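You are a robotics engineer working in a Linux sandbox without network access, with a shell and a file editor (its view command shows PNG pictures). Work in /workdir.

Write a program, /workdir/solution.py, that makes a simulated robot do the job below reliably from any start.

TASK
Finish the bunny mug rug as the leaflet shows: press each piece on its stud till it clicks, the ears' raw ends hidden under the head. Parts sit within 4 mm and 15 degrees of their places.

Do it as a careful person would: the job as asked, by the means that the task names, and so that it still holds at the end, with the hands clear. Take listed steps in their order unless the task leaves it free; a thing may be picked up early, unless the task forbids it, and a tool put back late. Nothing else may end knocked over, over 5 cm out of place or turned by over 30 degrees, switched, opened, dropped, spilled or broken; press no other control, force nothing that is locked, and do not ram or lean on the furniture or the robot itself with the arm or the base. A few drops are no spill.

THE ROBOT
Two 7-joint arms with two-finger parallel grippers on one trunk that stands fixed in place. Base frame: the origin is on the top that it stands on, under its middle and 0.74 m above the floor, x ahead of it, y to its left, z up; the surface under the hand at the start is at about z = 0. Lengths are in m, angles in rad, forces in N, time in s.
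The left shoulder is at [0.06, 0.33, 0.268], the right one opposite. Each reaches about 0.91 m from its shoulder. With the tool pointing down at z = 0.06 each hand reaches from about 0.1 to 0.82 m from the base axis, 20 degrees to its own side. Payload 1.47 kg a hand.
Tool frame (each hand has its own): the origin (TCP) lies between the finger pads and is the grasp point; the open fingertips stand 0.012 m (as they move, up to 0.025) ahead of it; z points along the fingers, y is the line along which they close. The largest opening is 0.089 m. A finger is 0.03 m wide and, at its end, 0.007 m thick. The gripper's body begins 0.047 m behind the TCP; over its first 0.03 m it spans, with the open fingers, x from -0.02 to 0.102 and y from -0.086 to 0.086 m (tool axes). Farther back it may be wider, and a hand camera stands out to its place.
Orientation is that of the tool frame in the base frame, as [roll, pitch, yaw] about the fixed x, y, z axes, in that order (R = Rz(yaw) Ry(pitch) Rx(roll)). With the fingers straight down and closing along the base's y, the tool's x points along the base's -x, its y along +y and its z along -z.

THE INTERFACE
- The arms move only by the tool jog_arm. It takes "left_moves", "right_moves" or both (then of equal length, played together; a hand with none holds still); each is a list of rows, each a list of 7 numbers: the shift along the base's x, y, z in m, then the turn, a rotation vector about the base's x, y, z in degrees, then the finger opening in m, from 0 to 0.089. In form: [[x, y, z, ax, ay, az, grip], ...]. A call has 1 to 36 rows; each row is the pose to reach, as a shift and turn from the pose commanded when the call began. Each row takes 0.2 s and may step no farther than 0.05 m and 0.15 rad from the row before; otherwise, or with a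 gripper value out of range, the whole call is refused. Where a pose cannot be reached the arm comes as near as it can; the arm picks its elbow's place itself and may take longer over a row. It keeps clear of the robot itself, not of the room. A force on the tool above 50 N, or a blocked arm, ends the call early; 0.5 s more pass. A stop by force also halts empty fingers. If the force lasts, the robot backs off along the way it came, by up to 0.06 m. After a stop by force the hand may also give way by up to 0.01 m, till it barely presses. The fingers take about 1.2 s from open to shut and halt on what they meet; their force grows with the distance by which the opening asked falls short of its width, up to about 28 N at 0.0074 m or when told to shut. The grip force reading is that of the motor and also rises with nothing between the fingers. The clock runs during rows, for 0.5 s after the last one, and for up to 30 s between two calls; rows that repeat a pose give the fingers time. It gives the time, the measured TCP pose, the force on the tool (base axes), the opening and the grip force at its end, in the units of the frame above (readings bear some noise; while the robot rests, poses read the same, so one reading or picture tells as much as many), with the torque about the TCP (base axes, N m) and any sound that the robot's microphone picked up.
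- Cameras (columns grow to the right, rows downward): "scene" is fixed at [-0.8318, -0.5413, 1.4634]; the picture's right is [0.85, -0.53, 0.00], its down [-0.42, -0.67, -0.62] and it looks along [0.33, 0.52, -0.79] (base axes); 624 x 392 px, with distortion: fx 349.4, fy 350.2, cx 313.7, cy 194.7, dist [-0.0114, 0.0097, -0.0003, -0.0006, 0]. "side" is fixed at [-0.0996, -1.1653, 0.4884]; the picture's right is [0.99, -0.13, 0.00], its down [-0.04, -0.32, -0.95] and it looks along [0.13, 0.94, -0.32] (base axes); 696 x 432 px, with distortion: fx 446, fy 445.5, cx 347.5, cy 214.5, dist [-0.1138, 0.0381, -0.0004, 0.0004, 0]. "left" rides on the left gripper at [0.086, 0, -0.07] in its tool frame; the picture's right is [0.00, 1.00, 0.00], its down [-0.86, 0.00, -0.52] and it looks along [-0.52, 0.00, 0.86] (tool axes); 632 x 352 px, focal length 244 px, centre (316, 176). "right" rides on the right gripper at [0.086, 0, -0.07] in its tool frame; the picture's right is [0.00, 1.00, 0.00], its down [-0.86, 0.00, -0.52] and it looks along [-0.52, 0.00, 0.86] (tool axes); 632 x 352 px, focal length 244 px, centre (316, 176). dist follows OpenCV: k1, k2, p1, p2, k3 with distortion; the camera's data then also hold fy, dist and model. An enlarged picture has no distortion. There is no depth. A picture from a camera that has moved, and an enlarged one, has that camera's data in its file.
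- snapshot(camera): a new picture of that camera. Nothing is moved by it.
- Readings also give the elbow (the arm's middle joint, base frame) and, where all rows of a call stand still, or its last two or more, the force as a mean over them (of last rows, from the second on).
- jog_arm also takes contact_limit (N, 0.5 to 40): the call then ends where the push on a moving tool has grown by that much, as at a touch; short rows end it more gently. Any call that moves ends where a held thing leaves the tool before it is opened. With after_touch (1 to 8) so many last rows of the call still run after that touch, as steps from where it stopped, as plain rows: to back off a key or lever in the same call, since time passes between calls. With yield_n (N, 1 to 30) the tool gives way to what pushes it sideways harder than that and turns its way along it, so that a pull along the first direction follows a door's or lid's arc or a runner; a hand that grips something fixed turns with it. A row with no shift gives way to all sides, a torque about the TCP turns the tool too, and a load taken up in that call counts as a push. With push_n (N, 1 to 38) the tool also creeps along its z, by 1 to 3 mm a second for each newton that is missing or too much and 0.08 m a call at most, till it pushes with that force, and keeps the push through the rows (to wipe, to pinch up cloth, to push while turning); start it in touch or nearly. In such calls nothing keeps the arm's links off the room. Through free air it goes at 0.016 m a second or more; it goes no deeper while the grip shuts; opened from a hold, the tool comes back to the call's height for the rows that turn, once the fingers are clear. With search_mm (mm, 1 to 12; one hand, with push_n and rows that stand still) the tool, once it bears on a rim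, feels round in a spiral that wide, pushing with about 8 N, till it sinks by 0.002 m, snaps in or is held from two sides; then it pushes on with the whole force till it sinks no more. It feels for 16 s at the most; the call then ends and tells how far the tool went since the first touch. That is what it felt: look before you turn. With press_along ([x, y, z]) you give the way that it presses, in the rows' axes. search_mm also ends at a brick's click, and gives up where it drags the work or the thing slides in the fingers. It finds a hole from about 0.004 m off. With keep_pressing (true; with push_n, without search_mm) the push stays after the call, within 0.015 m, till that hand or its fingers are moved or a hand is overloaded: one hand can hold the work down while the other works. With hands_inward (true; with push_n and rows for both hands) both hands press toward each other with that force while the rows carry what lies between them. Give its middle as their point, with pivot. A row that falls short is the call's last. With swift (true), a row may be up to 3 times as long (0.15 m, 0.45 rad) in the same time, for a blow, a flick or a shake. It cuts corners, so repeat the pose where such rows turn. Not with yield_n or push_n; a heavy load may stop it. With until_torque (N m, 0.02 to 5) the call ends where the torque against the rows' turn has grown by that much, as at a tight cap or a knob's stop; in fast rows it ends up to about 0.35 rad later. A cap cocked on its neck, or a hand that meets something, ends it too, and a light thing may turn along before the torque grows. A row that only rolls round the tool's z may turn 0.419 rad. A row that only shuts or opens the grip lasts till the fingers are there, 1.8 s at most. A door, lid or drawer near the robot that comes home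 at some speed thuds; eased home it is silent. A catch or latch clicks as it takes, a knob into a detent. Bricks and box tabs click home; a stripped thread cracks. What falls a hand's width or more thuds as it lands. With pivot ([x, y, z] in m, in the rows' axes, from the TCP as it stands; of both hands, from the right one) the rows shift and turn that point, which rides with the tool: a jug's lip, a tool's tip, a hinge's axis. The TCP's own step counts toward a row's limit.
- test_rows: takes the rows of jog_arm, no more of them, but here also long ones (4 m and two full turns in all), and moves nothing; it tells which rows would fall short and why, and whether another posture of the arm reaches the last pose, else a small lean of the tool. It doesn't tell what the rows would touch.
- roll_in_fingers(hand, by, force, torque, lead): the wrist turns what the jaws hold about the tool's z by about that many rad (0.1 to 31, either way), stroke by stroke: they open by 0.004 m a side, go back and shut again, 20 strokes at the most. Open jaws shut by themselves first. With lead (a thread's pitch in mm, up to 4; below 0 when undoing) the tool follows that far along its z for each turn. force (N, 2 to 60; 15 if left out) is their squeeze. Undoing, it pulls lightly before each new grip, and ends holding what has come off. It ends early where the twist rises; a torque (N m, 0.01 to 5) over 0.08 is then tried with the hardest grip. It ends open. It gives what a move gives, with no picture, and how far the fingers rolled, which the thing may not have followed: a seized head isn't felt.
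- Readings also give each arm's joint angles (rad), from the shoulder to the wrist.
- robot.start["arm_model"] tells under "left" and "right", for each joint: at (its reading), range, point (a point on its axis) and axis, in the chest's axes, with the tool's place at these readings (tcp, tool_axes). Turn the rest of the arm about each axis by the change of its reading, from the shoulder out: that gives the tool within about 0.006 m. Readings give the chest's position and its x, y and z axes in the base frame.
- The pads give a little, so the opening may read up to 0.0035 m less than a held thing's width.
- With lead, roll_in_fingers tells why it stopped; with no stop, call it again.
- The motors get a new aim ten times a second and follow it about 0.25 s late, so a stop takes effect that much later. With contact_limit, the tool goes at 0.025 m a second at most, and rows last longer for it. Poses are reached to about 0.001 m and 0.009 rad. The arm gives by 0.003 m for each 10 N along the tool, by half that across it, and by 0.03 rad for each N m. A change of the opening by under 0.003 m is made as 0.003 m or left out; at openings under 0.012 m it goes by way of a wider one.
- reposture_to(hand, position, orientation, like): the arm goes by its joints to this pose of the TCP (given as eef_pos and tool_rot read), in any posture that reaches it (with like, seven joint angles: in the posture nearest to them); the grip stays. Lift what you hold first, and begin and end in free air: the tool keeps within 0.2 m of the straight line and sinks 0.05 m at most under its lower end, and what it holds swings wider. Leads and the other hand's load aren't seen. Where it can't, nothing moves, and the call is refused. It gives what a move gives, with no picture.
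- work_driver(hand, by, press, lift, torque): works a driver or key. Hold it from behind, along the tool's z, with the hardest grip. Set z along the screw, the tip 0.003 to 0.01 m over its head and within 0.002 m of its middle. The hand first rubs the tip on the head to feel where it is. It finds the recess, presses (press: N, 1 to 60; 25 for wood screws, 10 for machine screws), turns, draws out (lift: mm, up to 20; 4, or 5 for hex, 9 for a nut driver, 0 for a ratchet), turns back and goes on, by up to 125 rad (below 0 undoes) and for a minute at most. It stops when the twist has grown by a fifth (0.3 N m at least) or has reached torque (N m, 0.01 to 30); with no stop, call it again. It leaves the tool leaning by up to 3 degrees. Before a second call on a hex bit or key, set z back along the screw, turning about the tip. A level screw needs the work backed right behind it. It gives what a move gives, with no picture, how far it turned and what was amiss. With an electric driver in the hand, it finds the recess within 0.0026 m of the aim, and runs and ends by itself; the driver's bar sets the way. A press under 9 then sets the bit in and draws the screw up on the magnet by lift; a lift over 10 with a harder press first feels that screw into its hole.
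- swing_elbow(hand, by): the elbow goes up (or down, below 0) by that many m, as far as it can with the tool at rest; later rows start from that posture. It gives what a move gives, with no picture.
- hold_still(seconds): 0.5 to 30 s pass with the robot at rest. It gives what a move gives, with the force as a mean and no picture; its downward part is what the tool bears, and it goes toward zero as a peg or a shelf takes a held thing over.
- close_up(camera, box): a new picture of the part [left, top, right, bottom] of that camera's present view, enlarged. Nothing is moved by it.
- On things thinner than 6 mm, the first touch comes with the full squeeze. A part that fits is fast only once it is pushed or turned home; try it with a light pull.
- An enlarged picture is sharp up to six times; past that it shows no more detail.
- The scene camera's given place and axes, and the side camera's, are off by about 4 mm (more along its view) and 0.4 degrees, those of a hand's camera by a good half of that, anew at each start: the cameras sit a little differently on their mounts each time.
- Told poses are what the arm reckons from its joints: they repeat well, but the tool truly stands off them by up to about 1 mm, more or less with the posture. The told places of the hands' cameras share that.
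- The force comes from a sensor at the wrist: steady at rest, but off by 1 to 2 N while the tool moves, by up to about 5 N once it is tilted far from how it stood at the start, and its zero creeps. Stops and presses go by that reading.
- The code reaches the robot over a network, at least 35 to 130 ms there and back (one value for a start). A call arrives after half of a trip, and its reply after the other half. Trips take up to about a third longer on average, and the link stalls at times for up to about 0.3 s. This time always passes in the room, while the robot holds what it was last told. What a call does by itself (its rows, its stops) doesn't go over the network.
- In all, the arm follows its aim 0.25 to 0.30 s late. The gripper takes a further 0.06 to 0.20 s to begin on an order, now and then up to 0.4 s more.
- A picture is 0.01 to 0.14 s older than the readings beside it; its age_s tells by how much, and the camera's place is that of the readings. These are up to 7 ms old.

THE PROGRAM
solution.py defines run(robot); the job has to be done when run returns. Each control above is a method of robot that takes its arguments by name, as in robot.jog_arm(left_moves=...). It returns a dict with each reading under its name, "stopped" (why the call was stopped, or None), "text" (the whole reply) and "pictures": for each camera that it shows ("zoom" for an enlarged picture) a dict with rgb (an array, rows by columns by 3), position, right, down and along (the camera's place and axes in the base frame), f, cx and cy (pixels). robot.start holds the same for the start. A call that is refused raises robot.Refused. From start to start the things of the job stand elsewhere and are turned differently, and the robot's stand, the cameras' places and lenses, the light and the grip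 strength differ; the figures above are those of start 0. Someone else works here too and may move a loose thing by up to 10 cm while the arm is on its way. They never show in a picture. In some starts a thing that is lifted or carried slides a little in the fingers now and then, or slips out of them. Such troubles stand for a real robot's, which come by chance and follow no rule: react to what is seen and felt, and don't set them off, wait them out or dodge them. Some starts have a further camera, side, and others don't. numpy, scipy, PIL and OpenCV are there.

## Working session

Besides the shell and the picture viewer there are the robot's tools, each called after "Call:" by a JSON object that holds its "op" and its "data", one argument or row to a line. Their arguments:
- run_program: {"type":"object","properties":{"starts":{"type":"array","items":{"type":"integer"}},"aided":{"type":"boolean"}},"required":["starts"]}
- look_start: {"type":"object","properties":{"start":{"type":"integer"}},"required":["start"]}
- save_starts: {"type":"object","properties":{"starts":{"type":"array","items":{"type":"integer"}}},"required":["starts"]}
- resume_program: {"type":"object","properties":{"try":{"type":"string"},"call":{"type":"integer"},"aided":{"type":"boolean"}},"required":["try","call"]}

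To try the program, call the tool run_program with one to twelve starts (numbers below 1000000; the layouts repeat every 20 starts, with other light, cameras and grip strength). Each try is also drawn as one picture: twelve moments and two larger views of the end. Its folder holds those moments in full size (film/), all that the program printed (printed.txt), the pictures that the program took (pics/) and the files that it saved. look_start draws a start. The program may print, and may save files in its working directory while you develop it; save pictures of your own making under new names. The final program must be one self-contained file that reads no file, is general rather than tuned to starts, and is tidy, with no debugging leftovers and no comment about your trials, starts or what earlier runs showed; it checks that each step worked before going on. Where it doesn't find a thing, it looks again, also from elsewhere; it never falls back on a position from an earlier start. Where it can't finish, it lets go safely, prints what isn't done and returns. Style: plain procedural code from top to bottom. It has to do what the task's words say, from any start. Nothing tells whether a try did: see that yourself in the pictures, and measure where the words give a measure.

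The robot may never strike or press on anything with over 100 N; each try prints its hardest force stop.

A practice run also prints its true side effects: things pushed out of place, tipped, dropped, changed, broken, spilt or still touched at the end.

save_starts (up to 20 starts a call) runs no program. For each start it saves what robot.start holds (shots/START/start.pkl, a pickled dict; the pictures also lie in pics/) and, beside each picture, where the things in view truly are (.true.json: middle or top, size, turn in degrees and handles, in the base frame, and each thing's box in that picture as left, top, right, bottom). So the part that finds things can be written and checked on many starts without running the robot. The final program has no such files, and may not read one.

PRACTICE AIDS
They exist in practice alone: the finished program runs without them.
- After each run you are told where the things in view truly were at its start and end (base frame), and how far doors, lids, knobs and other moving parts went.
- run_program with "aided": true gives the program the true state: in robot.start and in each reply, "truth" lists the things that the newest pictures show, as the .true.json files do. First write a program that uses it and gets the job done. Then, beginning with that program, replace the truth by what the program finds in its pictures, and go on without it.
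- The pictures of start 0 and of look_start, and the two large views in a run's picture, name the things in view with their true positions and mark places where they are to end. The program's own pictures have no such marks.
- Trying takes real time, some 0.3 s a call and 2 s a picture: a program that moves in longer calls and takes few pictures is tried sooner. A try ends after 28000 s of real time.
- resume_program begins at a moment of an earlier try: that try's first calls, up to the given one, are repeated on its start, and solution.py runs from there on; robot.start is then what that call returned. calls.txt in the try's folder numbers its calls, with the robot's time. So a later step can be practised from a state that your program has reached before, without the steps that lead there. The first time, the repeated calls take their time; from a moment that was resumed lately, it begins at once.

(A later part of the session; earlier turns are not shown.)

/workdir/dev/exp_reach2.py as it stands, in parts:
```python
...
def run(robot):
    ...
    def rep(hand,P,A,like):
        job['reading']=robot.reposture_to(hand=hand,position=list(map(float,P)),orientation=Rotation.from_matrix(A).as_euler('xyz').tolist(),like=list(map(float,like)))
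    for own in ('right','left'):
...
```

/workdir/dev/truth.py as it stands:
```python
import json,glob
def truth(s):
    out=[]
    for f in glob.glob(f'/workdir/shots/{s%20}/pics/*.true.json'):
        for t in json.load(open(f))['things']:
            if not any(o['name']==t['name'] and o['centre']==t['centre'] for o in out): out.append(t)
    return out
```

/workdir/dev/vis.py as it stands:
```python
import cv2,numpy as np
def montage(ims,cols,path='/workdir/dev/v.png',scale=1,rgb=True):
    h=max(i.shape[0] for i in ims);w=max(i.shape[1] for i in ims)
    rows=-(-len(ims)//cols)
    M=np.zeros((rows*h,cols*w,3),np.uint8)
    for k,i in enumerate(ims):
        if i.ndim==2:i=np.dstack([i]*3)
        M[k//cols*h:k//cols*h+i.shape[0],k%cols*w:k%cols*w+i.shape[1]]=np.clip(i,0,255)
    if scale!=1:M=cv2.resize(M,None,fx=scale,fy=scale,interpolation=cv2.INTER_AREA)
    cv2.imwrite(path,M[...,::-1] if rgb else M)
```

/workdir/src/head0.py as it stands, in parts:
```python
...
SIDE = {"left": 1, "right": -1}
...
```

```bash
cd /workdir; cat > src/shapes.py <<'E'
# ---------------------------------------------------------------- what the things look like
# Drawings are in mm, x toward the top of the leaflet's pictures and y toward their left.

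def mirrored(half):
    """A whole outline from its left half, given from top to bottom."""
    half = np.array(half, float)
    return np.vstack([half, half[::-1] * [1, -1]])


def oval(x, y, length, width=None, power=2.0):
    turn = np.linspace(0, 2 * np.pi, 48, endpoint=False)
    unit = np.stack([np.cos(turn), np.sin(turn)], 1)
    return [x, y] + np.sign(unit) * np.abs(unit) ** (2 / power) * [length / 2, (width or length) / 2]


def box(x0, x1, y0, y1):
    return np.array([(x1, y0), (x1, y1), (x0, y1), (x0, y0)], float)


# An edge's profile is a list of (height, inset); a mark is (colour, height, outline).
PADDED = [(0.0, 0.7), (2.0, 0.0), (8.4, 0.0), (10.4, 0.7)]
SHAPES = {
    "ear": dict(colour="pink", profile=PADDED, socket=-50.5, outline=mirrored(
        [(60.3, 0.7), (51.6, 6.8), (33.7, 13.8), (17.6, 17.3), (8.9, 18.7), (-7.2, 19.5), (-33.8, 17.8), (-51.2, 14.5), (-60.0, 12.4)]),
        marks=[("pale", 10.4, mirrored([(-52.0, 0.01), (-54.0, 3.3), (-52.0, 6.6), (-54.0, 10.0), (-52.0, 13.3), (-59.5, 11.9)]))]),
    "head": dict(colour="pale", profile=PADDED, socket=0.0, outline=oval(0, 0, 60, 90, 2.3),
                 marks=[("pink", 10.4, oval(-9.2, y, 12)) for y in (-26.8, 26.8)]
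                 + [("steel", 11.0, oval(x, y, 11.3)) for x, y in ((7.7, 19), (7.7, -19), (-7.2, 0))]),
    "paw": dict(colour="pale", profile=PADDED, socket=0.0, outline=oval(0, 0, 34, 30, 2.15),
                marks=[("pink", 10.4, oval(-4.0, 0, 12))] + [("pink", 10.4, oval(x, y, 5.7)) for x, y in ((8.9, 0), (5.1, 8), (5.1, -8))]),
    "carrot": dict(colour="orange", profile=PADDED, socket=4.5, outline=mirrored(
        [(36.3, 1.9), (34.0, 6.8), (26.7, 11.4), (17.0, 12.3), (5.2, 11.4), (-10.2, 9.1), (-26.8, 4.9), (-36.0, 1.2)]),
        marks=[("green", 10.4, mirrored([(35.6, 1.9), (33.6, 6.3), (27.0, 10.7), (21.0, 11.1), (17.9, 7.85), (21.6, 4.0), (17.9, 0.01)]))]),
    "bow": dict(colour="blue", profile=PADDED, socket=0.0, outline=mirrored(
        [(7.9, 0.01), (10.6, 10.5), (11.5, 16.5), (10.9, 19.8), (8.1, 22.7), (5.0, 23.7), (-5.0, 23.7), (-8.1, 22.7), (-10.9, 19.8),
         (-11.5, 16.5), (-10.6, 10.5), (-7.9, 0.01)]),
        marks=[("navy", 10.4, oval(0, 0, 15, 10, 8))]),
    "eye": dict(colour="black", profile=[(0, 0), (6, 0), (8, 1), (9.5, 3), (10.4, 6)], socket=0.0, outline=oval(0, 0, 14), marks=[]),
    "nose": dict(colour="red", profile=[(0, 0), (6, 0), (8, 1), (9.5, 3), (10.4, 7)], socket=0.0, outline=oval(0, 0, 16), marks=[]),
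    "rug": dict(colour="pink", profile=[(0, 0), (5, 0), (6.1, 0.5)], socket=0.0, outline=box(-100, 100, -135, 135),
                marks=[("tan", 6.1, box(-93, 93, -35, 128)), ("pale", 17.0, oval(-32, 62, 37.5))]
                + [("steel", 6.7, oval(x, y, 11.3)) for x, y in ((4, 83), (4, 41), (35, -12), (-75, 108), (-75, 16), (-75, 62))]
                + [("steel", 17.6, oval(-28, 62, 11.3))]),
}
E
cat > src/vision.py <<'E'
# ---------------------------------------------------------------- seeing

def tones(rgb):
    """Two measures of hue that shade doesn't change, and a weak one of brightness."""
    red, green, blue = np.moveaxis(np.log(np.asarray(rgb, np.float32) + 8), -1, 0)
    return np.stack([red - green, blue - green, 0.1 * (red + green + blue)], -1)


def prepared(picture):
    axes = Rotation.from_matrix(np.array([picture["right"], picture["down"], picture["along"]]).T).as_matrix()
    return dict(tones=tones(cv2.GaussianBlur(picture["rgb"].astype(np.float32), (0, 0), 0.7)), eye=np.array(picture["position"]), axes=axes,
                f=picture["f"], centre=np.array([picture["cx"], picture["cy"]]) - 0.5)


def remounted(view, mount):
    """The view with its camera shifted and turned on its mount."""
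    return dict(view, eye=view["eye"] + view["axes"] @ mount[:3], axes=view["axes"] @ Rotation.from_rotvec(mount[3:]).as_matrix())


def project(view, points):
    local = (points - view["eye"]) @ view["axes"]
    return view["centre"] + view["f"] * local[..., :2] / np.maximum(local[..., 2:], 1e-3)


def sample(view, pixels):
    """The tones at these pixels, NaN outside the picture."""
    pixels = pixels.astype(np.float32)
    return cv2.remap(view["tones"], pixels[..., 0], pixels[..., 1], cv2.INTER_LINEAR, borderValue=(np.nan,) * 3)


def rim(outline, spacing):
    """Evenly spaced points round an outline and their outward normals."""
    closed = np.vstack([outline, outline[:1]])
    length = np.append(0, np.cumsum(np.linalg.norm(np.diff(closed, axis=0), axis=1)))
    count = max(int(length[-1] / spacing), 24)
    along = (np.arange(count) + 0.5) * length[-1] / count
    at = lambda s: np.stack([np.interp(s, length, closed[:, k], period=length[-1]) for k in (0, 1)], 1)
    tangent = at(along + 0.3) - at(along - 0.3)
    return at(along), tangent[:, ::-1] * [1, -1] / np.linalg.norm(tangent, axis=1)[:, None]


def placed(pose, points):
    """Points of a drawing (mm) in the base frame. A pose is x, y, z, yaw, pitch, roll and two stretches."""
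    return pose[:3] + Rotation.from_euler("ZYX", pose[3:6]).apply(points * np.append(1 + pose[6:8], 1) / 1000)


def edges(shape, pose, eye):
    """The silhouette and the marks' rims as seen from the eye: points, outward normals, and which rim each is on."""
    spacing = 0.8 + np.ptp(shape["outline"], axis=0).min() / 100
    flat, normal = rim(shape["outline"], spacing)
    sight = Rotation.from_euler("ZYX", pose[3:6]).inv().apply(eye - pose[:3]) * 1000 - np.pad(flat, ((0, 0), (0, 1)))
    height, inset = np.array(shape["profile"], float).T
    ring = np.argmin(inset + np.outer((sight[:, :2] * normal).sum(1) / sight[:, 2], height), axis=1)
    parts = [(np.column_stack([flat - normal * inset[ring, None], height[ring]]), normal)]
    for _, level, outline in shape["marks"]:
        flat, normal = rim(outline, spacing)
        parts.append((np.pad(flat, ((0, 0), (0, 1)), constant_values=level), normal))
    points, normals = (np.vstack(part) for part in zip(*parts))
    return points, np.pad(normals, ((0, 0), (0, 1))), np.repeat(np.arange(len(parts)), [len(part[0]) for part in parts])


def trace(view, shape, pose, reach):
    """Looks for each edge point within reach (mm) of where the pose puts it."""
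    points, normals, rims = edges(shape, pose, view["eye"])
    world = placed(pose, points)
    pixels = project(view, world)
    tangent = project(view, placed(pose, points + np.cross([0, 0, 0.1], normals))) - pixels
    across = tangent[:, ::-1] * [-1, 1] / np.maximum(np.linalg.norm(tangent, axis=1), 1e-9)[:, None]
    per_mm = view["f"] / np.maximum((world - view["eye"]) @ view["axes"][:, 2], 0.02) / 1000
    step = np.maximum(per_mm * reach / 12, 0.25)
    offsets = np.arange(-12, 13)
    half = np.maximum(per_mm * 0.2, 0.9)
    along = lambda shift: sample(view, pixels[:, None] + (np.outer(step, offsets) + shift[:, None])[..., None] * across[:, None])
    strength = np.linalg.norm(along(half) - along(-half), axis=-1)
    inner = along(-2.2 * half)
    seen = np.isfinite(strength).all(1) & np.isfinite(inner).all((1, 2))
    strength, score = np.nan_to_num(strength), np.zeros(strength.shape)
    for k in np.unique(rims[seen]):
        mine = seen & (rims == k)
        usual = np.median(inner[mine, :8].reshape(-1, 3), axis=0)
        score[mine] = np.sqrt(strength[mine]) / (1 + (np.linalg.norm(inner[mine] - usual, axis=-1) / 0.25) ** 2)
    peaks = (strength >= np.roll(strength, 1, 1)) & (strength > np.roll(strength, -1, 1)) & (np.abs(offsets) < 12) & (strength > 0.04)
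    best = np.argmax(score * peaks * np.exp(-(offsets / 14) ** 2), axis=1)
    rows = np.arange(len(best))
    found = seen & peaks[rows, best]
    before, peak, after = (strength[rows, np.clip(best + k, 0, 24)] for k in (-1, 0, 1))
    offset = (offsets[best] + 0.5 * (before - after) / np.minimum(before - 2 * peak + after, -1e-6)) * step
    weight = np.clip(score[rows, best] / 0.4, 0, 1)
    return dict(points=points[found], pixels=(pixels + offset[:, None] * across)[found], across=(across / per_mm[:, None])[found],
                weight=weight[found], rims=rims[found], seen=np.bincount(rims[seen], minlength=rims[-1] + 1), normals=normals[found])


def misses(view, traced, pose):
    """How far (mm) the traced edge points lie outside the drawing."""
    return ((traced["pixels"] - project(view, placed(pose, traced["points"]))) * traced["across"]).sum(1)


def fit(views, shape, guess, doubt, reaches=(2.5, 1.5, 0.8, 0.6), mount_doubt=np.zeros(6)):
    """Lays a drawing on the edges in the views. doubt is the guess's error, 0 for what is known.

    Returns the pose, the share of each rim that matches, and the correction of the camera's mount."""
    start, spread = np.append(guess, np.zeros(6)), np.append(doubt, mount_doubt)
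    free = spread > 0
    units = np.zeros(free.sum())

    def unpack(units):
        values = start.copy()
        values[free] += units * spread[free]
        return values[:8], values[8:]

    def errors(units, traces, soft):
        pose, mount = unpack(units)
        miss = np.concatenate([misses(remounted(view, mount), traced, pose) for view, traced in zip(views, traces)])
        weight = np.concatenate([traced["weight"] for traced in traces])
        return np.append(weight * np.sign(miss) * np.sqrt(np.log1p((miss / soft) ** 2)) * soft / 0.5, units)

    for reach in reaches:
        pose, mount = unpack(units)
        traces = [trace(remounted(view, mount), shape, pose, reach) for view in views]
        units = least_squares(errors, units, args=(traces, reach / 3), max_nfev=12).x
    pose, mount = unpack(units)
    hits = sum(np.bincount(traced["rims"][np.abs(misses(remounted(view, mount), traced, pose)) < 0.4], minlength=len(traced["seen"]))
               for view, traced in zip(views, traces))
    return pose, hits / np.maximum(sum(traced["seen"] for traced in traces), 8), mount
E
cat > dev/load.py <<'E'
import sys,pickle,glob,json,time; sys.path.insert(0,'/workdir/dev')
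from vis import *
for f in ('head0','motion','shapes','vision'): exec(open(f'/workdir/src/{f}.py').read())
np.set_printoptions(suppress=True,linewidth=200,precision=2)
def overlay(pic,view,shape,pose,k=2,reach=0.8,crop=True):
    im=cv2.resize(pic['rgb'],None,fx=k,fy=k,interpolation=cv2.INTER_CUBIC).copy()
    P=project(view,placed(pose,edges(shape,pose,view['eye'])[0]))
    t=trace(view,shape,pose,reach)
    for p in P: cv2.circle(im,tuple(int(round(x*16)) for x in np.clip((p+.5)*k-.5,-1e4,1e4)),12,(255,255,0),-1,cv2.LINE_AA,4)
    for p,m in zip(t['pixels'],misses(view,t,pose)):
        if abs(m)>0.3: cv2.circle(im,tuple(int(round(x*16)) for x in (p+.5)*k-.5),16,(255,0,0),-1,cv2.LINE_AA,4)
    if crop:
        a=np.maximum(P.min(0)*k-15,0).astype(int); b=(P.max(0)*k+15).astype(int); im=im[a[1]:b[1],a[0]:b[0]]
    return im
def tpose(t):
    n=t['name'].split()[-1]
    return np.array([*t['centre'][:2],t['foot_top_z'][0],np.radians(t['yaw']+90),0,0,0,0])
E
cat > dev/t1.py <<'E'
exec(open('/workdir/dev/load.py').read())
D=pickle.load(open('runs/005_start0/data.pkl','rb'))
print([{k:v for k,v in d.items() if k not in('pic','truth')} for d in D][10:])
D6=pickle.load(open('runs/006_start0/data.pkl','rb'))
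print([{k:v for k,v in d.items() if k not in('pic','truth')} for d in D6])
V=[prepared(d['pic']) for d in D[:12]]
t0=time.time()
pose,q,mount=fit(V,SHAPES['rug'],np.array([0.387,-0.03,0.003,0,0,0,0,0]),np.array([.005,.005,.001,.02,0,0,0,0]),(5,3,1.5,0.8,0.8),np.array([.003]*3+[.005]*3))
print(time.time()-t0,pose*1000,q,mount*1000,np.load('dev/fix0r.npy')*1000)
montage([overlay(D[k]['pic'],remounted(V[k],mount),SHAPES['rug'],pose,crop=False) for k in (0,8)],1)
E
python dev/t1.py
```

```text
[{'tag': 'rugz', 'hand': 'right', 'pos': [0.4565, 0.0201, 0.0632], 'rot': [3.141, -0.351, -3.138], 'q': [1.197, 0.752, -0.719, 1.625, 0.668, 1.323, -2.897]}, {'tag': 'rugz', 'hand': 'right', 'pos': [0.4073, 0.0397, 0.0748], 'rot': [-3.142, -0.345, 3.14], 'q': [1.337, 0.648, -0.744, 1.759, 0.658, 1.269, -2.824]}, {'tag': 'rugo', 'hand': 'right', 'pos': [0.2974, 0.0401, 0.0713], 'rot': [-3.142, 0.169, 3.138], 'q': [2.176, 0.288, -1.105, 2.426, 0.216, 0.515, -2.224]}, {'tag': 'rugo', 'hand': 'right', 'pos': [0.2974, 0.0401, 0.0713], 'rot': [-3.142, 0.169, 3.138], 'q': [2.176, 0.288, -1.105, 2.426, 0.216, 0.515, -2.224]}, {'tag': 'carrot', 'hand': 'right', 'pos': [0.4995, -0.4571, 0.0926], 'rot': [3.142, -0.26, 2.358], 'q': [2.276, -0.365, -2.569, 2.026, -0.086, 1.038, -2.606]}, {'tag': 'eye', 'hand': 'right', 'pos': [0.5492, -0.3128, 0.0934], 'rot': [3.142, -0.26, 2.358], 'q': [2.522, -0.452, -2.499, 1.943, -0.098, 1.018, -2.3]}, {'tag': 'nose', 'hand': 'right', 'pos': [0.5625, -0.4168, 0.0933], 'rot': [-3.141, -0.26, 2.358], 'q': [2.414, -0.527, -2.562, 1.808, -0.148, 1.105, -2.457]}, {'tag': 'paw', 'hand': 'right', 'pos': [0.2762, -0.2748, 0.093], 'rot': [-3.14, -0.258, 0.594], 'q': [0.92, -1.794, -1.285, 3.157, -1.367, 1.546, 0.332]}, {'tag': 'ear', 'hand': 'right', 'pos': [0.2742, -0.2779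, 0.0935], 'rot': [-3.14, -0.259, 0.567], 'q': [0.949, -2.018, -1.356, 3.161, -1.447, 1.773, 0.368]}, {'tag': 'ear', 'hand': 'left', 'pos': [0.3464, 0.3912, 0.1185], 'rot': [-3.119, -0.236, -1.758], 'q': [-2.101, -2.018, 1.08, 2.569, 1.424, 2.443, 3.067]}, {'tag': 'bow', 'hand': 'left', 'pos': [0.3442, 0.3914, 0.1175], 'rot': [-3.122, -0.244, -1.756], 'q': [-2.105, -2.014, 1.086, 2.569, 1.417, 2.445, 3.058]}, {'tag': 'head', 'hand': 'left', 'pos': [0.3436, 0.3905, 0.1185], 'rot': [-3.122, -0.244, -1.756], 'q': [-2.103, -2.014, 1.082, 2.571, 1.414, 2.445, 3.058]}, {'tag': 'paw', 'hand': 'left', 'pos': [0.3424, 0.3905, 0.1184], 'rot': [-3.122, -0.245, -1.747], 'q': [-2.1, -2.014, 1.082, 2.576, 1.412, 2.447, 3.063]}]
[{'tag': 'bow', 'hand': 'right', 'pos': [0.306, 0.1644, 0.108], 'rot': [-3.136, -0.351, 1.569], 'q': [0.846, 0.279, 0.239, 2.182, 0.276, 0.394, -0.742]}, {'tag': 'head', 'hand': 'right', 'pos': [0.2048, 0.1126, 0.1117], 'rot': [3.138, -0.347, 1.569], 'q': [0.922, 0.019, 0.333, 2.515, 0.344, 0.291, -0.63]}, {'tag': 'heado', 'hand': 'right', 'pos': [0.2056, 0.2042, 0.0671], 'rot': [-3.141, -0.004, 1.576], 'q': [1.127, 0.487, 0.194, 1.885, -0.127, 0.778, -0.185]}, {'tag': 'paw', 'hand': 'right', 'pos': [0.2083, 0.029, 0.1073], 'rot': [3.136, -0.344, 1.053], 'q': [1.035, -0.218, 0.157, 2.803, -0.089, 0.213, 0.227]}, {'tag': 'ear', 'hand': 'right', 'pos': [0.3467, 0.2616, 0.1077], 'rot': [-3.138, -0.349, 1.565], 'q': [0.93, 0.576, 0.182, 1.724, 0.136, 0.546, -0.606]}, {'tag': 'fing', 'hand': 'left', 'pos': [0.3502, 0.1301, 0.1496], 'rot': [3.136, 0.871, 1.564], 'q': [0.878, -0.412, -0.674, 2.8, 0.998, 0.724, 0.993]}, {'tag': 'fing', 'hand': 'left', 'pos': [0.3502, 0.1301, 0.1496], 'rot': [3.136, 0.871, 1.564], 'q': [0.878, -0.412, -0.674, 2.8, 0.998, 0.724, 0.993],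 'other': array([ 0.35, -0.1 ,  0.15])}]
0.6345627307891846 [386.9  -29.68   2.6   -1.55   0.     0.     0.     0.  ] [0.86 0.45 0.65 0.66 0.73 0.65 0.53 0.58 0.66 0.74] [-1.55 -3.12  0.67 -1.21  1.28  1.48] [-1.56 -2.93  0.05 -0.74  0.64  4.94]
```

View /workdir/dev/v.png

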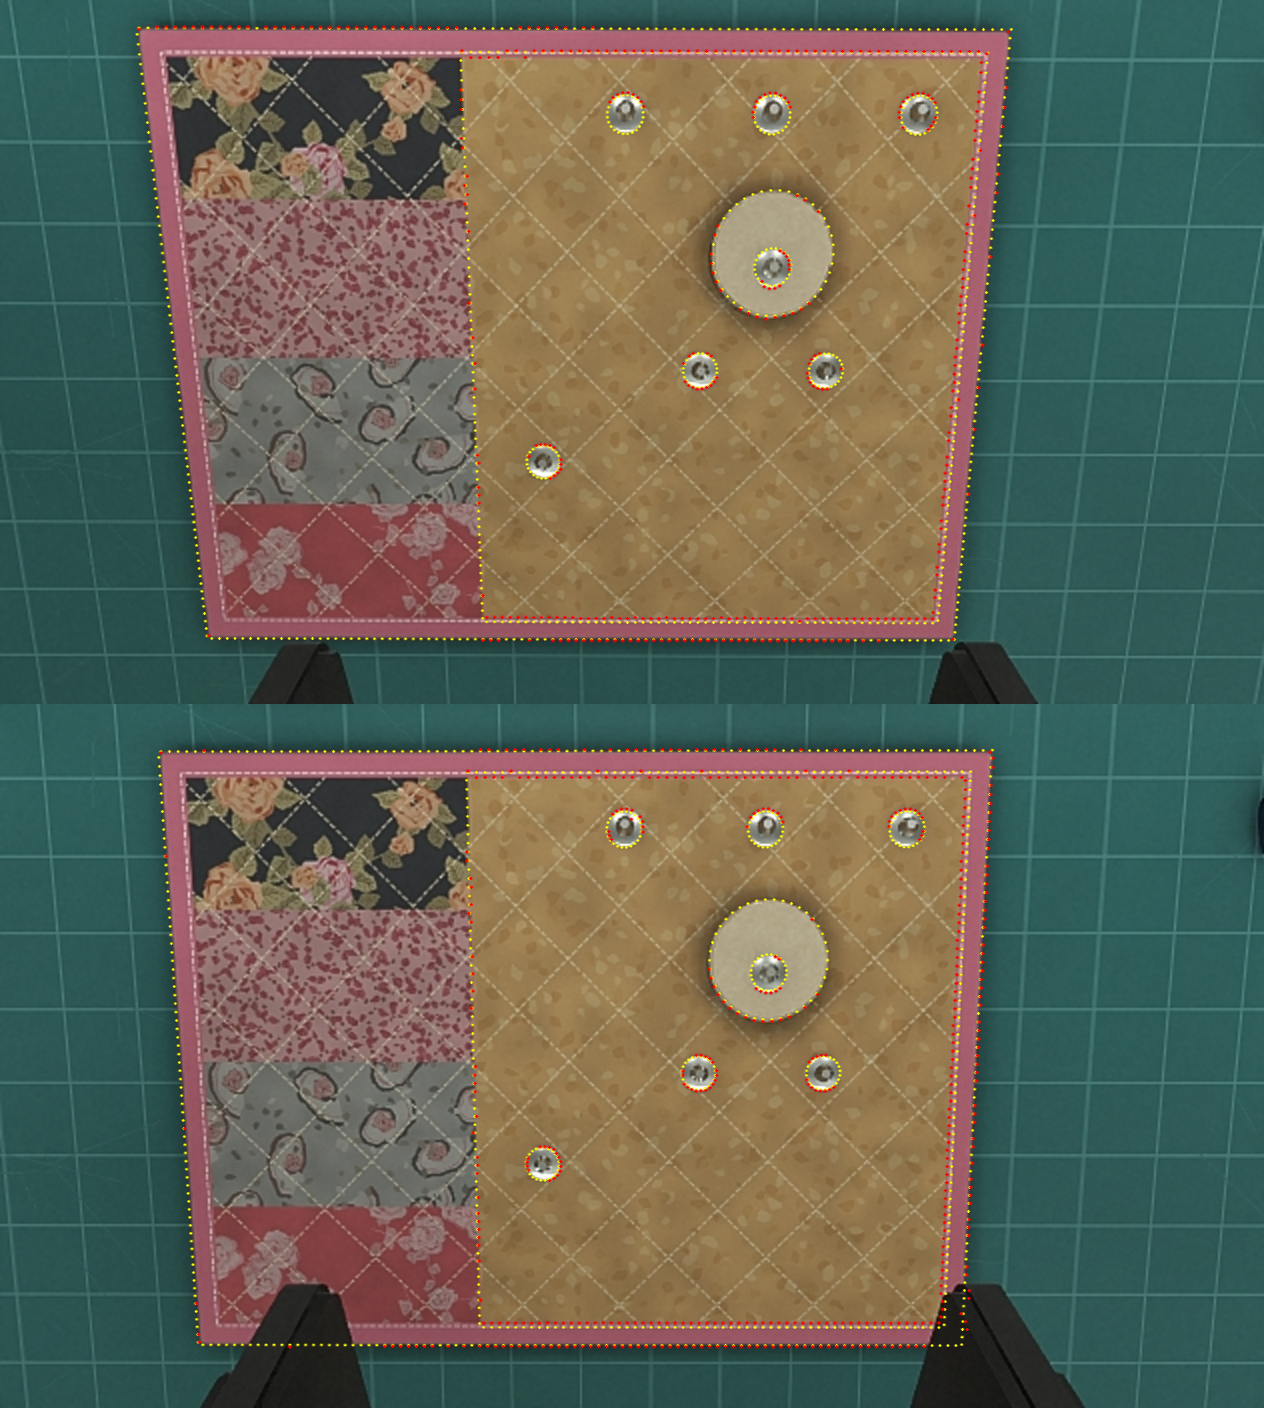

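```bash
cd /workdir; sed -i 's/box(-93, 93, -35, 128)/box(-91.7, 91.7, -35, 126.7)/' src/shapes.py; cat > dev/t2.py <<'E'
exec(open('/workdir/dev/load.py').read())
from scipy.sparse import lil_matrix
S=SHAPES['rug']
sets=[([d['pic'] for d in pickle.load(open('runs/005_start0/data.pkl','rb'))[:14]],(0.387,-0.03))]
for s,c in((1,(0.387,-0.03)),(7,(0.337,-0.08))):
    D=pickle.load(open(f'runs/012_start{s}/data.pkl','rb'))
    for h in SIDE: sets.append(([d['pic'] for d in D if d['tag']=='cal' and d['hand']==h],c))
T=[]
for P,c in sets:
    V=[prepared(p) for p in P]
    pose,q,mount=fit(V,S,np.array([*c,0.003,0,0,0,0,0]),np.array([.005,.005,.003,.02,0,0,0,0]),(5,3,1.5,0.8,0.8),np.array([.003]*3+[.005]*3))
    print(pose[:4]*1000,q,mount*1000)
    for v in V:
        v=remounted(v,mount)
        p,q,_=fit([v],S,pose,np.array([.002,.002,.002,.01,.004,.004,0,0]),(1.5,0.8))
        T.append((v,trace(v,S,p,1.0),p))
def disp(t,x):
    D=np.zeros_like(t['points']);n=t['normals'];r=t['rims']
    top=t['points'][:,2]>3
    m=r==0; D[m]+=n[m]*np.where(top[m],x[0],0)[:,None]; D[m&~top,2]+=x[1]; D[m&top,2]+=x[2]
    m=r==1; D[m]+=n[m]*(x[3]*(n[m,0]>.7)+x[4]*(n[m,0]<-.7)+x[5]*(n[m,1]>.7)+x[6]*(n[m,1]<-.7))[:,None]
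    m=r==2; D[m]+=[x[7],x[8],x[9]]+n[m]*[x[10],x[11],0]
    for k in range(3,10):
        m=r==k; D[m]+=[x[9+2*k],x[10+2*k],x[13] if k<9 else x[14]]+n[m]*x[12]
    return D
N=29
def f(x):
    out=[x[:N]*0.3]
    for i,(v,t,p) in enumerate(T):
        pp=p.copy();pp[:6]+=x[N+6*i:N+6*i+6]/1000
        out.append(misses(v,dict(t,points=t['points']+disp(t,x)),pp)*t['weight']); out.append(x[N+6*i:N+6*i+6]*0.2)
    return np.concatenate(out)
x0=np.zeros(N+6*len(T)); sp=lil_matrix((len(f(x0)),len(x0)));sp[:,:N]=1;r=N
for i,(v,t,p) in enumerate(T): n=len(t['points'])+6; sp[r:r+n,N+6*i:N+6*i+6]=1; r+=n
o=least_squares(f,x0,loss='cauchy',f_scale=0.2,jac_sparsity=sp,max_nfev=40);x=o.x
print('outline top out, bottom z, top z',x[:3],'field',x[3:7],'pad',x[7:12],'stud r,z,z',x[12:15]);print(x[15:29].reshape(-1,2),np.median(abs(o.fun)))
E
python dev/t2.py
```

```text
[386.95 -29.74   2.4   -0.6 ] [0.79 0.76 0.66 0.69 0.69 0.64 0.56 0.52 0.61 0.78] [-1.69 -3.21  0.62 -1.42  1.88  0.76]
[387.23 -31.99   3.83   0.01] [0.72 0.73 0.6  0.68 0.82 0.78 0.51 0.56 0.65 0.73] [ 0.44 -1.42 -0.91 -2.56 -4.23 -0.19]
[385.91 -30.84   3.41   1.1 ] [0.71 0.66 0.51 0.65 0.71 0.56 0.5  0.61 0.7  0.62] [-2.03 -0.28 -3.25  2.15 -2.3  -0.94]
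[336.89 -80.06   4.68 -22.08] [0.51 0.68 0.46 0.52 0.6  0.74 0.5  0.53 0.56 0.59] [ 1.22  1.91  0.24  0.28 -4.41 13.27]
[336.83 -81.21   3.51   3.96] [0.81 0.82 0.63 0.77 0.83 0.74 0.42 0.5  0.52 0.89] [ 1.66 -0.1  -6.08 -2.38 -1.91 -6.42]
outline top out, bottom z, top z [0.12 0.05 0.07] field [-0.26 -0.41 -0.28  0.07] pad [ 0.2  -0.19 -0.61  0.25  0.25] stud r,z,z [ 0.2  -0.22 -0.19]
[[ 0.09 -0.24]
 [ 0.06 -0.03]
 [-0.08  0.16]
 [-0.6  -0.27]
 [-0.58  0.16]
 [-0.57 -0.13]
 [ 0.2  -0.22]] 0.10085140629482922
```

```bash
cd /workdir; python - <<'E'
import re
s=open('src/shapes.py').read()
a=s.index('    "rug": dict')
s=s[:a]+'''    "rug": dict(colour="pink", profile=[(0, 0), (5, 0), (6.1, 0.4)], socket=0.0, outline=box(-100, 100, -135, 135),
                marks=[("tan", 6.1, box(-91.4, 91.4, -35, 126.4)), ("pale", 16.4, oval(-31.8, 61.9, 38))]
                + [("steel", 6.5, oval(x, y, 11.6)) for x, y in ((4.1, 82.8), (4.1, 41), (34.9, -11.9), (-75.6, 107.7), (-75.6, 16.1), (-75.6, 61.9))]
                + [("steel", 17.4, oval(-27.8, 61.9, 11.6))]),
}
'''
open('src/shapes.py','w').write(s)
E
cat > dev/sets.py <<'E'
exec(open('/workdir/dev/load.py').read())
def calib(P,c):
    V=[prepared(p) for p in P]
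    return fit(V,SHAPES['rug'],np.array([*c,0.003,0,0,0,0,0]),np.array([.005,.005,.0002,.02,0,0,0,0]),(5,3,1.5,0.8,0.8),np.array([.003]*3+[.005]*3))
def nearest(T,name,view):
    T=[t for t in T if t['name'].endswith(name)]
    return min(T,key=lambda t:np.linalg.norm(project(view,np.array(t['centre']))-[316,176]))
D5=pickle.load(open('runs/005_start0/data.pkl','rb'));D6=pickle.load(open('runs/006_start0/data.pkl','rb'))
m0=calib([d['pic'] for d in D5[:12]],(0.387,-0.03))[2]
items=[]
from truth import truth
for d in D5[14:17]+D6[:5]:
    n=d['tag'].replace('heado','head'); v=remounted(prepared(d['pic']),m0)
    items.append((n,d['pic'],v,nearest(truth(0),n,v)))
D=pickle.load(open('runs/012_start1/data.pkl','rb'))
m1={h:calib([d['pic'] for d in D if d['tag']=='cal' and d['hand']==h],(0.387,-0.03))[2] for h in SIDE}
for d in D:
    if d['tag']=='pre':
        v=remounted(prepared(d['pic']),m1[d['hand']]); T=[t for t in d['truth'] if t['name'].endswith(d['name'])]
        if T: items.append((d['name'],d['pic'],v,min(T,key=lambda t:np.linalg.norm(t['centre']-d['X']))))
items.sort(key=lambda i:i[0])
E
cat > dev/t3.py <<'E'
exec(open('/workdir/dev/sets.py').read())
ims=[]
for n,pic,v,t in items:
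    g=tpose(t); tilt=0.1 if t['tilt'] else 0.003
    p,q,_=fit([v],SHAPES[n],g,np.array([.003,.003,.0005+tilt/50,.05*(n not in('eye','nose')),tilt,tilt,0,0]))
    print(n,t['tilt'],((p-g)[:6]*1000),q)
    im=overlay(pic,v,SHAPES[n],p,k=4); s=min(380/im.shape[0],300/im.shape[1]); ims.append(cv2.resize(im,None,fx=s,fy=s,interpolation=cv2.INTER_AREA))
montage(ims,6)
E
python dev/t3.py
```

```text
bow 0 [ 0.02  0.44 -0.14  0.09  0.04  0.21] [1. 1.]
bow 0 [-0.03 -1.03 -0.04 -6.73 -0.11  0.22] [0.9  0.98]
carrot 10 [  0.11   0.78  -0.01  -7.19 -28.23 -48.66] [0.79 0.75]
carrot 0 [-1.14 -0.31  0.72  0.26 -0.31 -0.01] [0.8 0.6]
ear 0 [-0.23  0.68  0.93  2.76  0.17 -0.02] [1.   0.36]
ear 0 [ 0.2  -1.81  0.9  -2.87  0.73  0.06] [1.   0.53]
ear 0 [ 0.49 -1.84  0.69 -6.96  0.57  0.06] [1.   0.48]
eye 0 [ 0.13  0.6  -0.21  0.   -0.01  0.  ] [0.93]
eye 0 [ 0.31 -1.47 -0.06  0.    0.01 -0.01] [0.87]
head 0 [ 0.17  0.12 -1.34 -5.33  0.16  0.37] [0.68 0.96 1.   1.   1.   1.  ]
head 0 [ -0.41   0.9   -1.05 -15.2   -1.02  -1.98] [0.49 0.96 0.5  1.   1.   1.  ]
head 0 [-0.58 -0.53 -1.14  5.06  0.21 -0.23] [0.57 1.   1.   0.92 1.   1.  ]
nose 0 [ 0.32  0.68 -0.29  0.    0.   -0.01] [1.]
nose 0 [-1.76 -0.88 -0.03  0.   -0.    0.03] [0.98]
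paw 0 [ 0.3   0.28 -0.36 -7.75 -0.1   0.15] [1. 1. 1. 1. 1.]
paw 0 [ 0.34 -2.08 -0.31 -4.68  0.6   0.11] [0.86 1.   1.   1.   1.  ]
paw 0 [-1.13  0.13 -0.11  1.63  0.72  0.13] [1. 1. 1. 1. 1.]
```

View /workdir/dev/v.png

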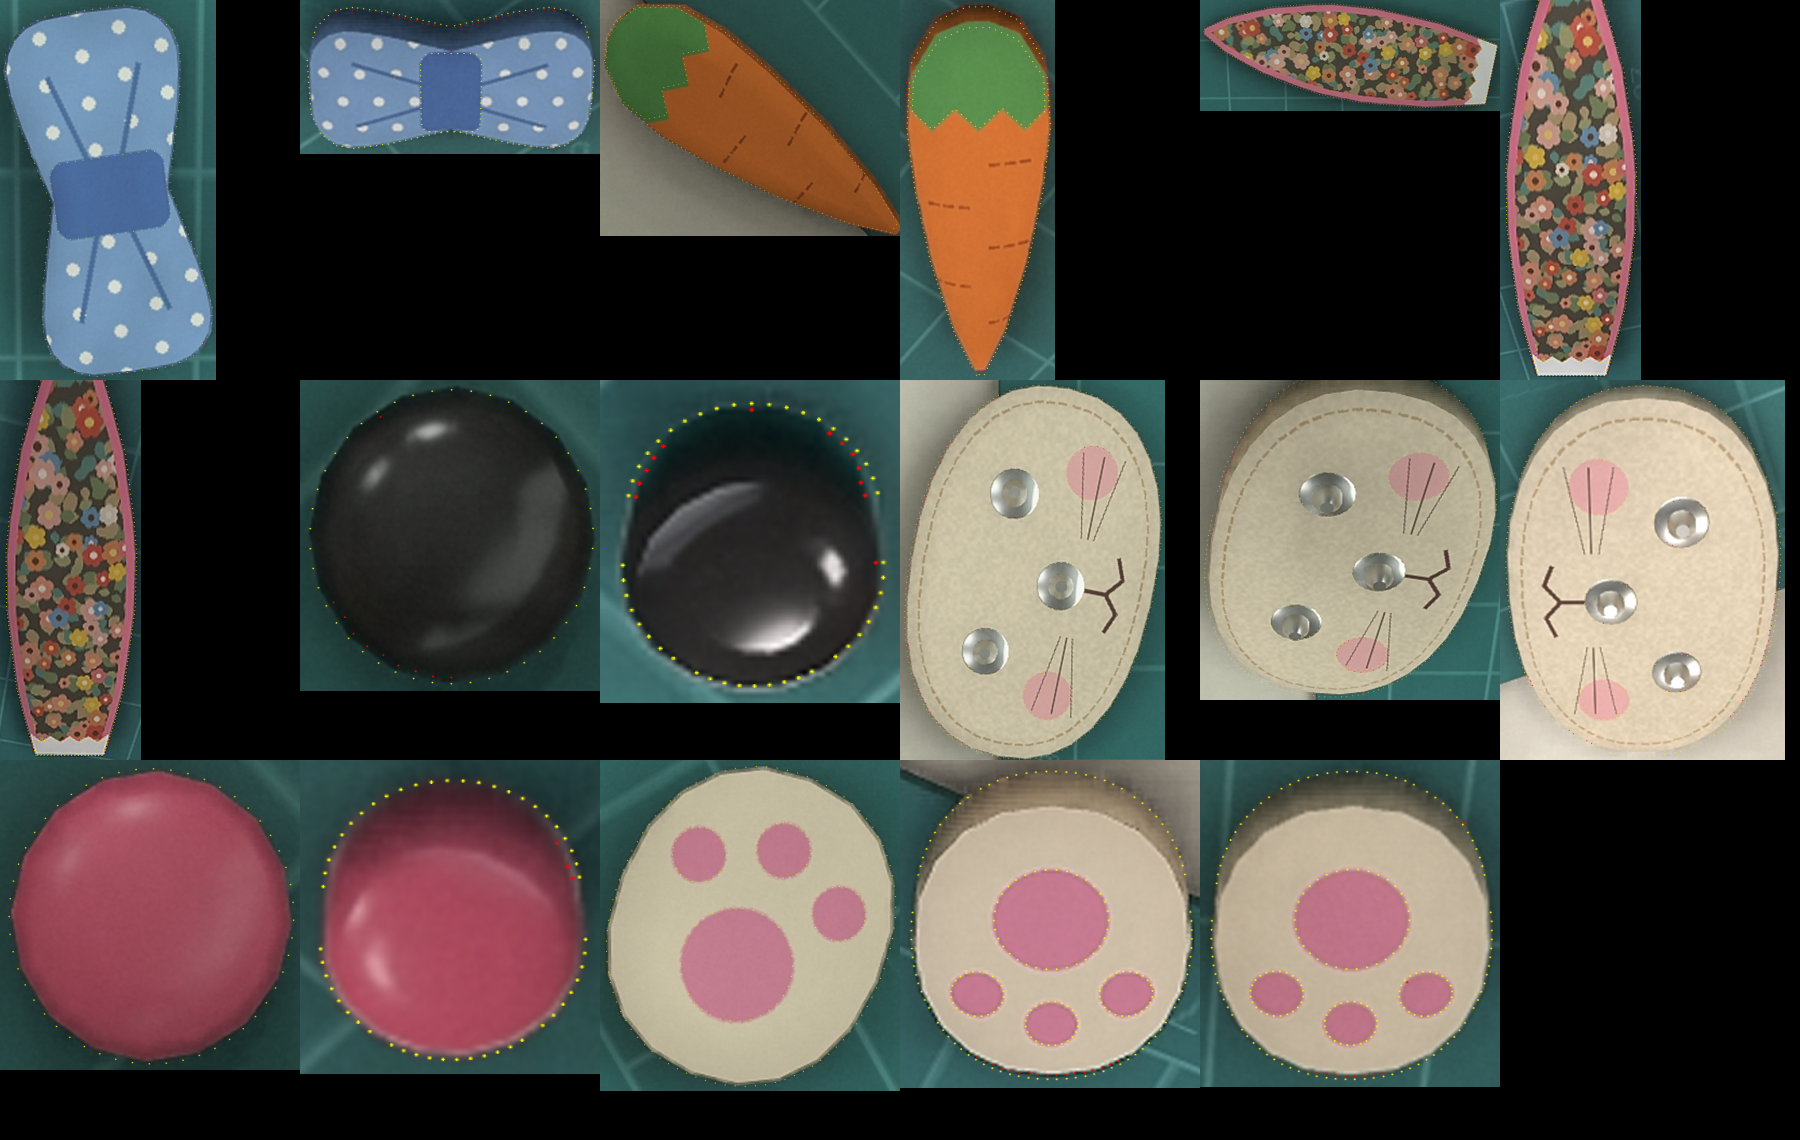

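```bash
cd /workdir; cp src/motion.py dev/motion_old.py; cat > src/motion.py <<'E'
# ---------------------------------------------------------------- moving the arms

def wrap(angle):
    return (angle + np.pi) % (2 * np.pi) - np.pi


def heading(angle):
    return np.array([np.cos(angle), np.sin(angle), 0.0])


def at_height(point, z):
    return np.array([point[0], point[1], z])


def upright(yaw, lean=0.0):
    """Fingers down, the hand camera looking along yaw; lean turns its view toward the vertical."""
    return Rotation.from_euler("yz", [lean + np.pi, yaw]).as_matrix()


def yaw_and_lean(axes):
    yaw = np.arctan2(-axes[0, 1], axes[1, 1])
    return yaw, np.arctan2(-axes[:, 2] @ heading(yaw), -axes[2, 2])


def tool(job, hand):
    reading = job["reading"]
    return np.array(reading[hand + "_eef_pos"]), Rotation.from_euler("xyz", reading[hand + "_tool_rot"]).as_matrix()


def posture(job, hand, position, yaw):
    """The distance and bearing of a tool pose from the arm's foot, and the turn of the wrist that it takes."""
    offset = position[:2] - job["foot"][hand]
    bearing = np.arctan2(offset[1], offset[0])
    return np.hypot(*offset), bearing, wrap(yaw - bearing - np.pi)


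def tip_reach(opening):
    """How far the fingertips stand ahead of the TCP."""
    return np.sqrt(0.055 ** 2 - (opening / 2 - 0.009) ** 2) - 0.0297


def as_rows(job, hand, poses):
    here, now = tool(job, hand)
    return [[*map(float, point - here), *map(float, Rotation.from_matrix(axes @ now.T).as_rotvec(degrees=True)), job["grip"][hand]]
            for point, axes in poses]


def jog(job, hand, poses, **options):
    """Plays tool poses as rows; tells why it was stopped, if it was."""
    job["reading"] = job["robot"].jog_arm(**{hand + "_moves": as_rows(job, hand, poses)}, **options)
    return job["reading"]["stopped"]


def set_grip(job, hand, opening):
    job["grip"][hand] = float(np.clip(opening, 0.0, WIDEST))
    jog(job, hand, [tool(job, hand)] * 3)
    return job["reading"][hand + "_width"]


def line(job, hand, start, end, step=0.035):
    """Poses on a straight line, the wrist turning the way that its last joint allows."""
    ends = []
    for point, axes in (start, end):
        yaw, lean = yaw_and_lean(axes)
        _, bearing, wrist = posture(job, hand, point, yaw)
        ends.append(np.array([*point, bearing + wrist + np.pi, lean]))
    change = ends[1] - ends[0]
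    count = int(np.ceil(max(np.linalg.norm(change[:3]) / step, np.linalg.norm(change[3:]) / 0.13, 1)))
    return [(between[:3], upright(*between[3:])) for between in np.linspace(*ends, count + 1)[1:]]


def move(job, hand, *stops, step=0.035, **options):
    """Goes straight from stop to stop; tells whether the hand got to the last."""
    stops = [tool(job, hand), *stops]
    poses = [pose for start, end in zip(stops, stops[1:]) for pose in line(job, hand, start, end, step)] + stops[-1:]
    for first in range(0, len(poses), 36):
        if jog(job, hand, poses[first:first + 36], **options):
            return False
    here, now = tool(job, hand)
    return np.linalg.norm(here - stops[-1][0]) < 0.004 and Rotation.from_matrix(stops[-1][1] @ now.T).magnitude() < 0.03


def raise_elbow(job, hand):
    """The elbow sinks as the hand moves about, and the wrist then runs out of travel."""
    if abs(job["reading"][hand + "_joint angles"][2]) > 0.35:
        try:
            job["reading"] = job["robot"].swing_elbow(hand=hand, by=0.3)
        except job["robot"].Refused:
            pass


def travel(job, hand, position, axes, height=CRUISE):
    """A long move by way of the lane between the arms' feet and the leaflet, where the hand has room to turn."""
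    for _ in range(2):
        here, now = tool(job, hand)
        enter, leave = (np.array([np.clip(point[0], 0.30, job["leaflet"] - 0.11), point[1], max(point[2], height)]) for point in (here, position))
        move(job, hand, (at_height(here, enter[2]), now), (enter, now), (leave, axes))
        raise_elbow(job, hand)
        if move(job, hand, (at_height(position, leave[2]), axes), (position, axes)):
            return True
    return False


def park(job, hand):
    """Swings an arm out to its own side, clear of the work and of the other arm."""
    spot = np.append(job["foot"][hand], 0.25) + 0.42 * heading(SIDE[hand] * 1.5)
    if np.linalg.norm(tool(job, hand)[0] - spot) > 0.03:
        travel(job, hand, np.array([0.3, SIDE[hand] * 0.58, 0.25]), upright(np.pi + SIDE[hand] * 0.8))
        move(job, hand, (spot, upright(np.pi + SIDE[hand] * 1.5)))


def call_up(job, hand):
    """Makes this the working arm: parks the other and brings this one to the lane."""
    park(job, "left" if hand == "right" else "right")
    if abs(tool(job, hand)[0][1]) > 0.7:
        move(job, hand, (np.array([0.3, SIDE[hand] * 0.58, 0.25]), upright(np.pi + SIDE[hand] * 0.8)))


E
cat > src/head0.py <<'E'
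import cv2
import numpy as np
from scipy.optimize import least_squares
from scipy.spatial.transform import Rotation
import pickle
SIDE = {"left": 1, "right": -1}
WIDEST = 0.089
CRUISE = 0.11
CAMERA_AT = np.array([0.086, 0.0, -0.07])
CAMERA_AXES = np.array([[0, 1, 0], [-0.8567, 0, -0.5158], [-0.5158, 0, 0.8567]]).T


E
cat > dev/exp_core.py <<'E'
np.set_printoptions(suppress=True,linewidth=200,precision=2)
LOG=[]
def look(job,hand,aim=None,span=None,tag=''):
    robot=job['robot']
    if aim is None:
        r=robot.snapshot(camera=hand);p=r['pictures'][hand]
    else:
        here,A=tool(job,hand)
        d=((aim-here)@A-CAMERA_AT)@CAMERA_AXES
        k=np.clip(352/244.2*d[2]/span,1,6); size=np.array([632,352])/k
        c=np.clip([316,176]+244.2*d[:2]/d[2]-size/2,0,[632,352]-size)
        r=robot.close_up(camera=hand,box=[int(x) for x in (*c,*(c+size))]);p=r['pictures']['zoom']
    job['truth']=r.get('truth')
    LOG.append(dict(tag=tag,hand=hand,pic=p,truth=r.get('truth'),tool=tool(job,hand),w=job['reading'][hand+'_width'],mount=job['mount'][hand]))
    return remounted(prepared(p),job['mount'][hand])
def tpose(t): return np.array([*t['centre'][:2],t['foot_top_z'][0],np.radians(t['yaw']+90),0,0,0,0])
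def true(job,name,near):
    T=[t for t in job['truth'] if t['name'].endswith(name)]
    return tpose(min(T,key=lambda t:np.hypot(*(np.array(t['centre'][:2])-near[:2]))))
def new_job(robot):
    rug=tpose([t for t in robot.start['truth'] if 'rug' in t['name']][0]) if 'truth' in robot.start else None
    return dict(robot=robot,reading=robot.start,grip=dict(left=WIDEST,right=WIDEST),foot={h:np.array(robot.start['arm_model'][h]['point'][0][:2]) for h in SIDE},
       mount={h:np.zeros(6) for h in SIDE},rug=rug,leaflet=0.58)
def calibrate(job,hand):
    V=[];c=at_height(job['rug'],0.009);s=SIDE[hand]
    for yaw,lean in ((s*90,0.3),(180,0.0),(-s*90,0.3),(0,0.0)):
        A=upright(np.radians(yaw),lean)
        ok=travel(job,hand,c+[0,0,0.19]-(0.08-lean*0.2)*heading(np.radians(yaw))-A@CAMERA_AT,A)
        if not ok: print('cal not reached',yaw,job['reading'][hand+'_joint angles'])
        V.append(look(job,hand,c,0.24,'cal'))
    job['rug'],q,job['mount'][hand]=fit(V,SHAPES['rug'],job['rug'],np.array([.005,.005,.0002,.02,0,0,0,0]),(5,3,1.5,0.8,0.8),np.array([.003]*3+[.005]*3))
    print('cal',job['rug'][:4]*1000,q,job['mount'][hand]*1000)
def in_hand(job,hand,pose):
    here,A=tool(job,hand)
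    return (pose[:3]-here)@A, A.T@Rotation.from_euler('ZYX',pose[3:6]).as_matrix(), pose[6:]
def carried(job,hand,hold):
    here,A=tool(job,hand)
    return np.concatenate([here+A@hold[0],Rotation.from_matrix(A@hold[1]).as_euler('ZYX'),hold[2]])
def socket(kind,pose): return placed(pose,np.array([SHAPES[kind]['socket'],0,0.]))
def state(job,hand):
    r=job['reading']
    return r[hand+'_wrist_force'],r[hand+'_ft_torque'],r[hand+'_width'],r[hand+'_gripper_force'],[l for l in r['text'].split('\n') if not l.startswith(('left','right','chest','time'))]
def pick(job,hand,kind,guess,turn,width,ask,along=0.0,gap=0.0025):
    S=SHAPES[kind];rnd=kind in('eye','nose'); span=np.ptp(S['outline'],axis=0).max()/1000*1.0+0.03
    job['grip'][hand]=float(width+0.016)
    yaw=guess[3]+turn
    G=placed(guess,np.array([S['socket']+along,0,0.]))
    ok=travel(job,hand,at_height(G,0.09),upright(yaw))
    v1=look(job,hand,at_height(guess,0.01),span,'pre '+kind)
    guess=true(job,kind,guess) if not rnd else np.append(true(job,kind,guess)[:3],guess[3:])
    doubt=np.array([.003,.003,.0005,0 if rnd else .05,0.01,0.01,0,0])
    pose,q,_=fit([v1],S,guess,doubt); print('pre',ok,(pose-guess)[:6]*1000,q)
    G=placed(pose,np.array([S['socket']+along,0,0.])); A=upright(pose[3]+turn)
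    z=guess[2]+gap+tip_reach(ask)
    move(job,hand,(at_height(G,0.06),A),(at_height(G,z+0.005),A)); move(job,hand,(at_height(G,z),A))
    v2=look(job,hand,at_height(G,0.01),min(span,0.09),'at '+kind)
    p2,q,_=fit([v1,v2],S,pose,doubt*[1,1,2,1,1,1,0,0],(1.5,0.8,0.6)); print('at',(p2-pose)[:6]*1000,q)
    p3,q,_=fit([v2],S,p2,doubt*[1,1,4,1,1,1,0,0],(0.8,0.6)); print('at alone',(p3-p2)[:6]*1000,q)
    set_grip(job,hand,ask); hold=in_hand(job,hand,p2)
    move(job,hand,(at_height(G,0.08),A)); print('held',state(job,hand))
    return hold
def see_held(job,hand,kind,hold,first=False):
    S=SHAPES[kind];rnd=kind in('eye','nose');soft=kind in('head','paw','carrot')
    g=carried(job,hand,hold); span=min(np.ptp(S['outline'],axis=0).max()/1000*.8+0.02,0.09)
    v=look(job,hand,socket(kind,g)+[0,0,0.006],span,'held '+kind)
    p,q,_=fit([v],S,g,np.array([.002,.002,.0002,0 if rnd else .03,.02,.02,.1*soft,.1*soft]),(3,2,1.2,0.8,0.6) if first else (1.5,0.8,0.6))
    print('in hand',(p-g)*1000,q)
    return in_hand(job,hand,p)
def see_rug(job,hand):
    v=look(job,hand,tag='rug'); g=job['rug']
    t=true(job,'rug',g)
    if np.abs(t-g)[:2].max()>0.003 or abs(t[3]-g[3])>0.02: print('RUG MOVED',t); g=t
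    p,q,_=fit([v],SHAPES['rug'],g*[1,1,1,1,0,0,0,0],np.array([.003,.003,.001,.02,.003,.003,0,0]),(3,1.5,0.8))
    print('rug',p[:6]*1000,q); job['rug']=p
def aim(job,hand,kind,hold,stud,yaw):
    here,A=tool(job,hand); p=carried(job,hand,hold)
    y=yaw_and_lean(A)[0]+wrap(yaw-p[3]); B=upright(y)
    return stud-B@((socket(kind,p)-here)@A),B
E
cat > dev/exp_press1.py <<'E'
def run(robot):
    job=new_job(robot);H='right'
    call_up(job,H);calibrate(job,H)
    g=tpose(dict(centre=[0.306,0.221],foot_top_z=[0.003],yaw=98))
    hold=pick(job,H,'bow',g,0,0.048,0.036)
    hold=see_held(job,H,'bow',hold,True)
    stud=lambda:placed(job['rug'],np.array([-75.6,61.9,6.1]))
    P,A=aim(job,H,'bow',hold,stud(),job['rug'][3]+np.pi)
    travel(job,H,P+[0,0,0.03],A,0.08)
    for h in (0.015,0.008):
        see_rug(job,H);hold=see_held(job,H,'bow',hold)
        P,A=aim(job,H,'bow',hold,stud(),job['rug'][3]+np.pi)
        move(job,H,(P+[0,0,h],A))
    print(job['reading'][H+'_joint angles'])
    z=0.008
    for i in range(26):
        z-=0.001
        here,_=tool(job,H)
        jog(job,H,[(at_height(P,here[2]-0.001),A)]*2)
        print(i,(socket('bow',carried(job,H,hold))-stud())*1000,*state(job,H))
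        if job['reading'][H+'_wrist_force'][2]>28: break
    see_rug(job,H);h2=see_held(job,H,'bow',hold);print((socket('bow',carried(job,H,h2))-stud())*1000)
    set_grip(job,H,0.06);move(job,H,(P+[0,0,0.04],A));see_rug(job,H)
    pickle.dump(LOG,open('data.pkl','wb'))
E
cat > mk.sh <<'E'
#!/bin/bash
cd /workdir; cat src/head0.py src/motion.py src/shapes.py src/vision.py dev/exp_core.py $1 > solution.py
E
chmod +x mk.sh; ./mk.sh dev/exp_press1.py
```

```text
(no output)
```

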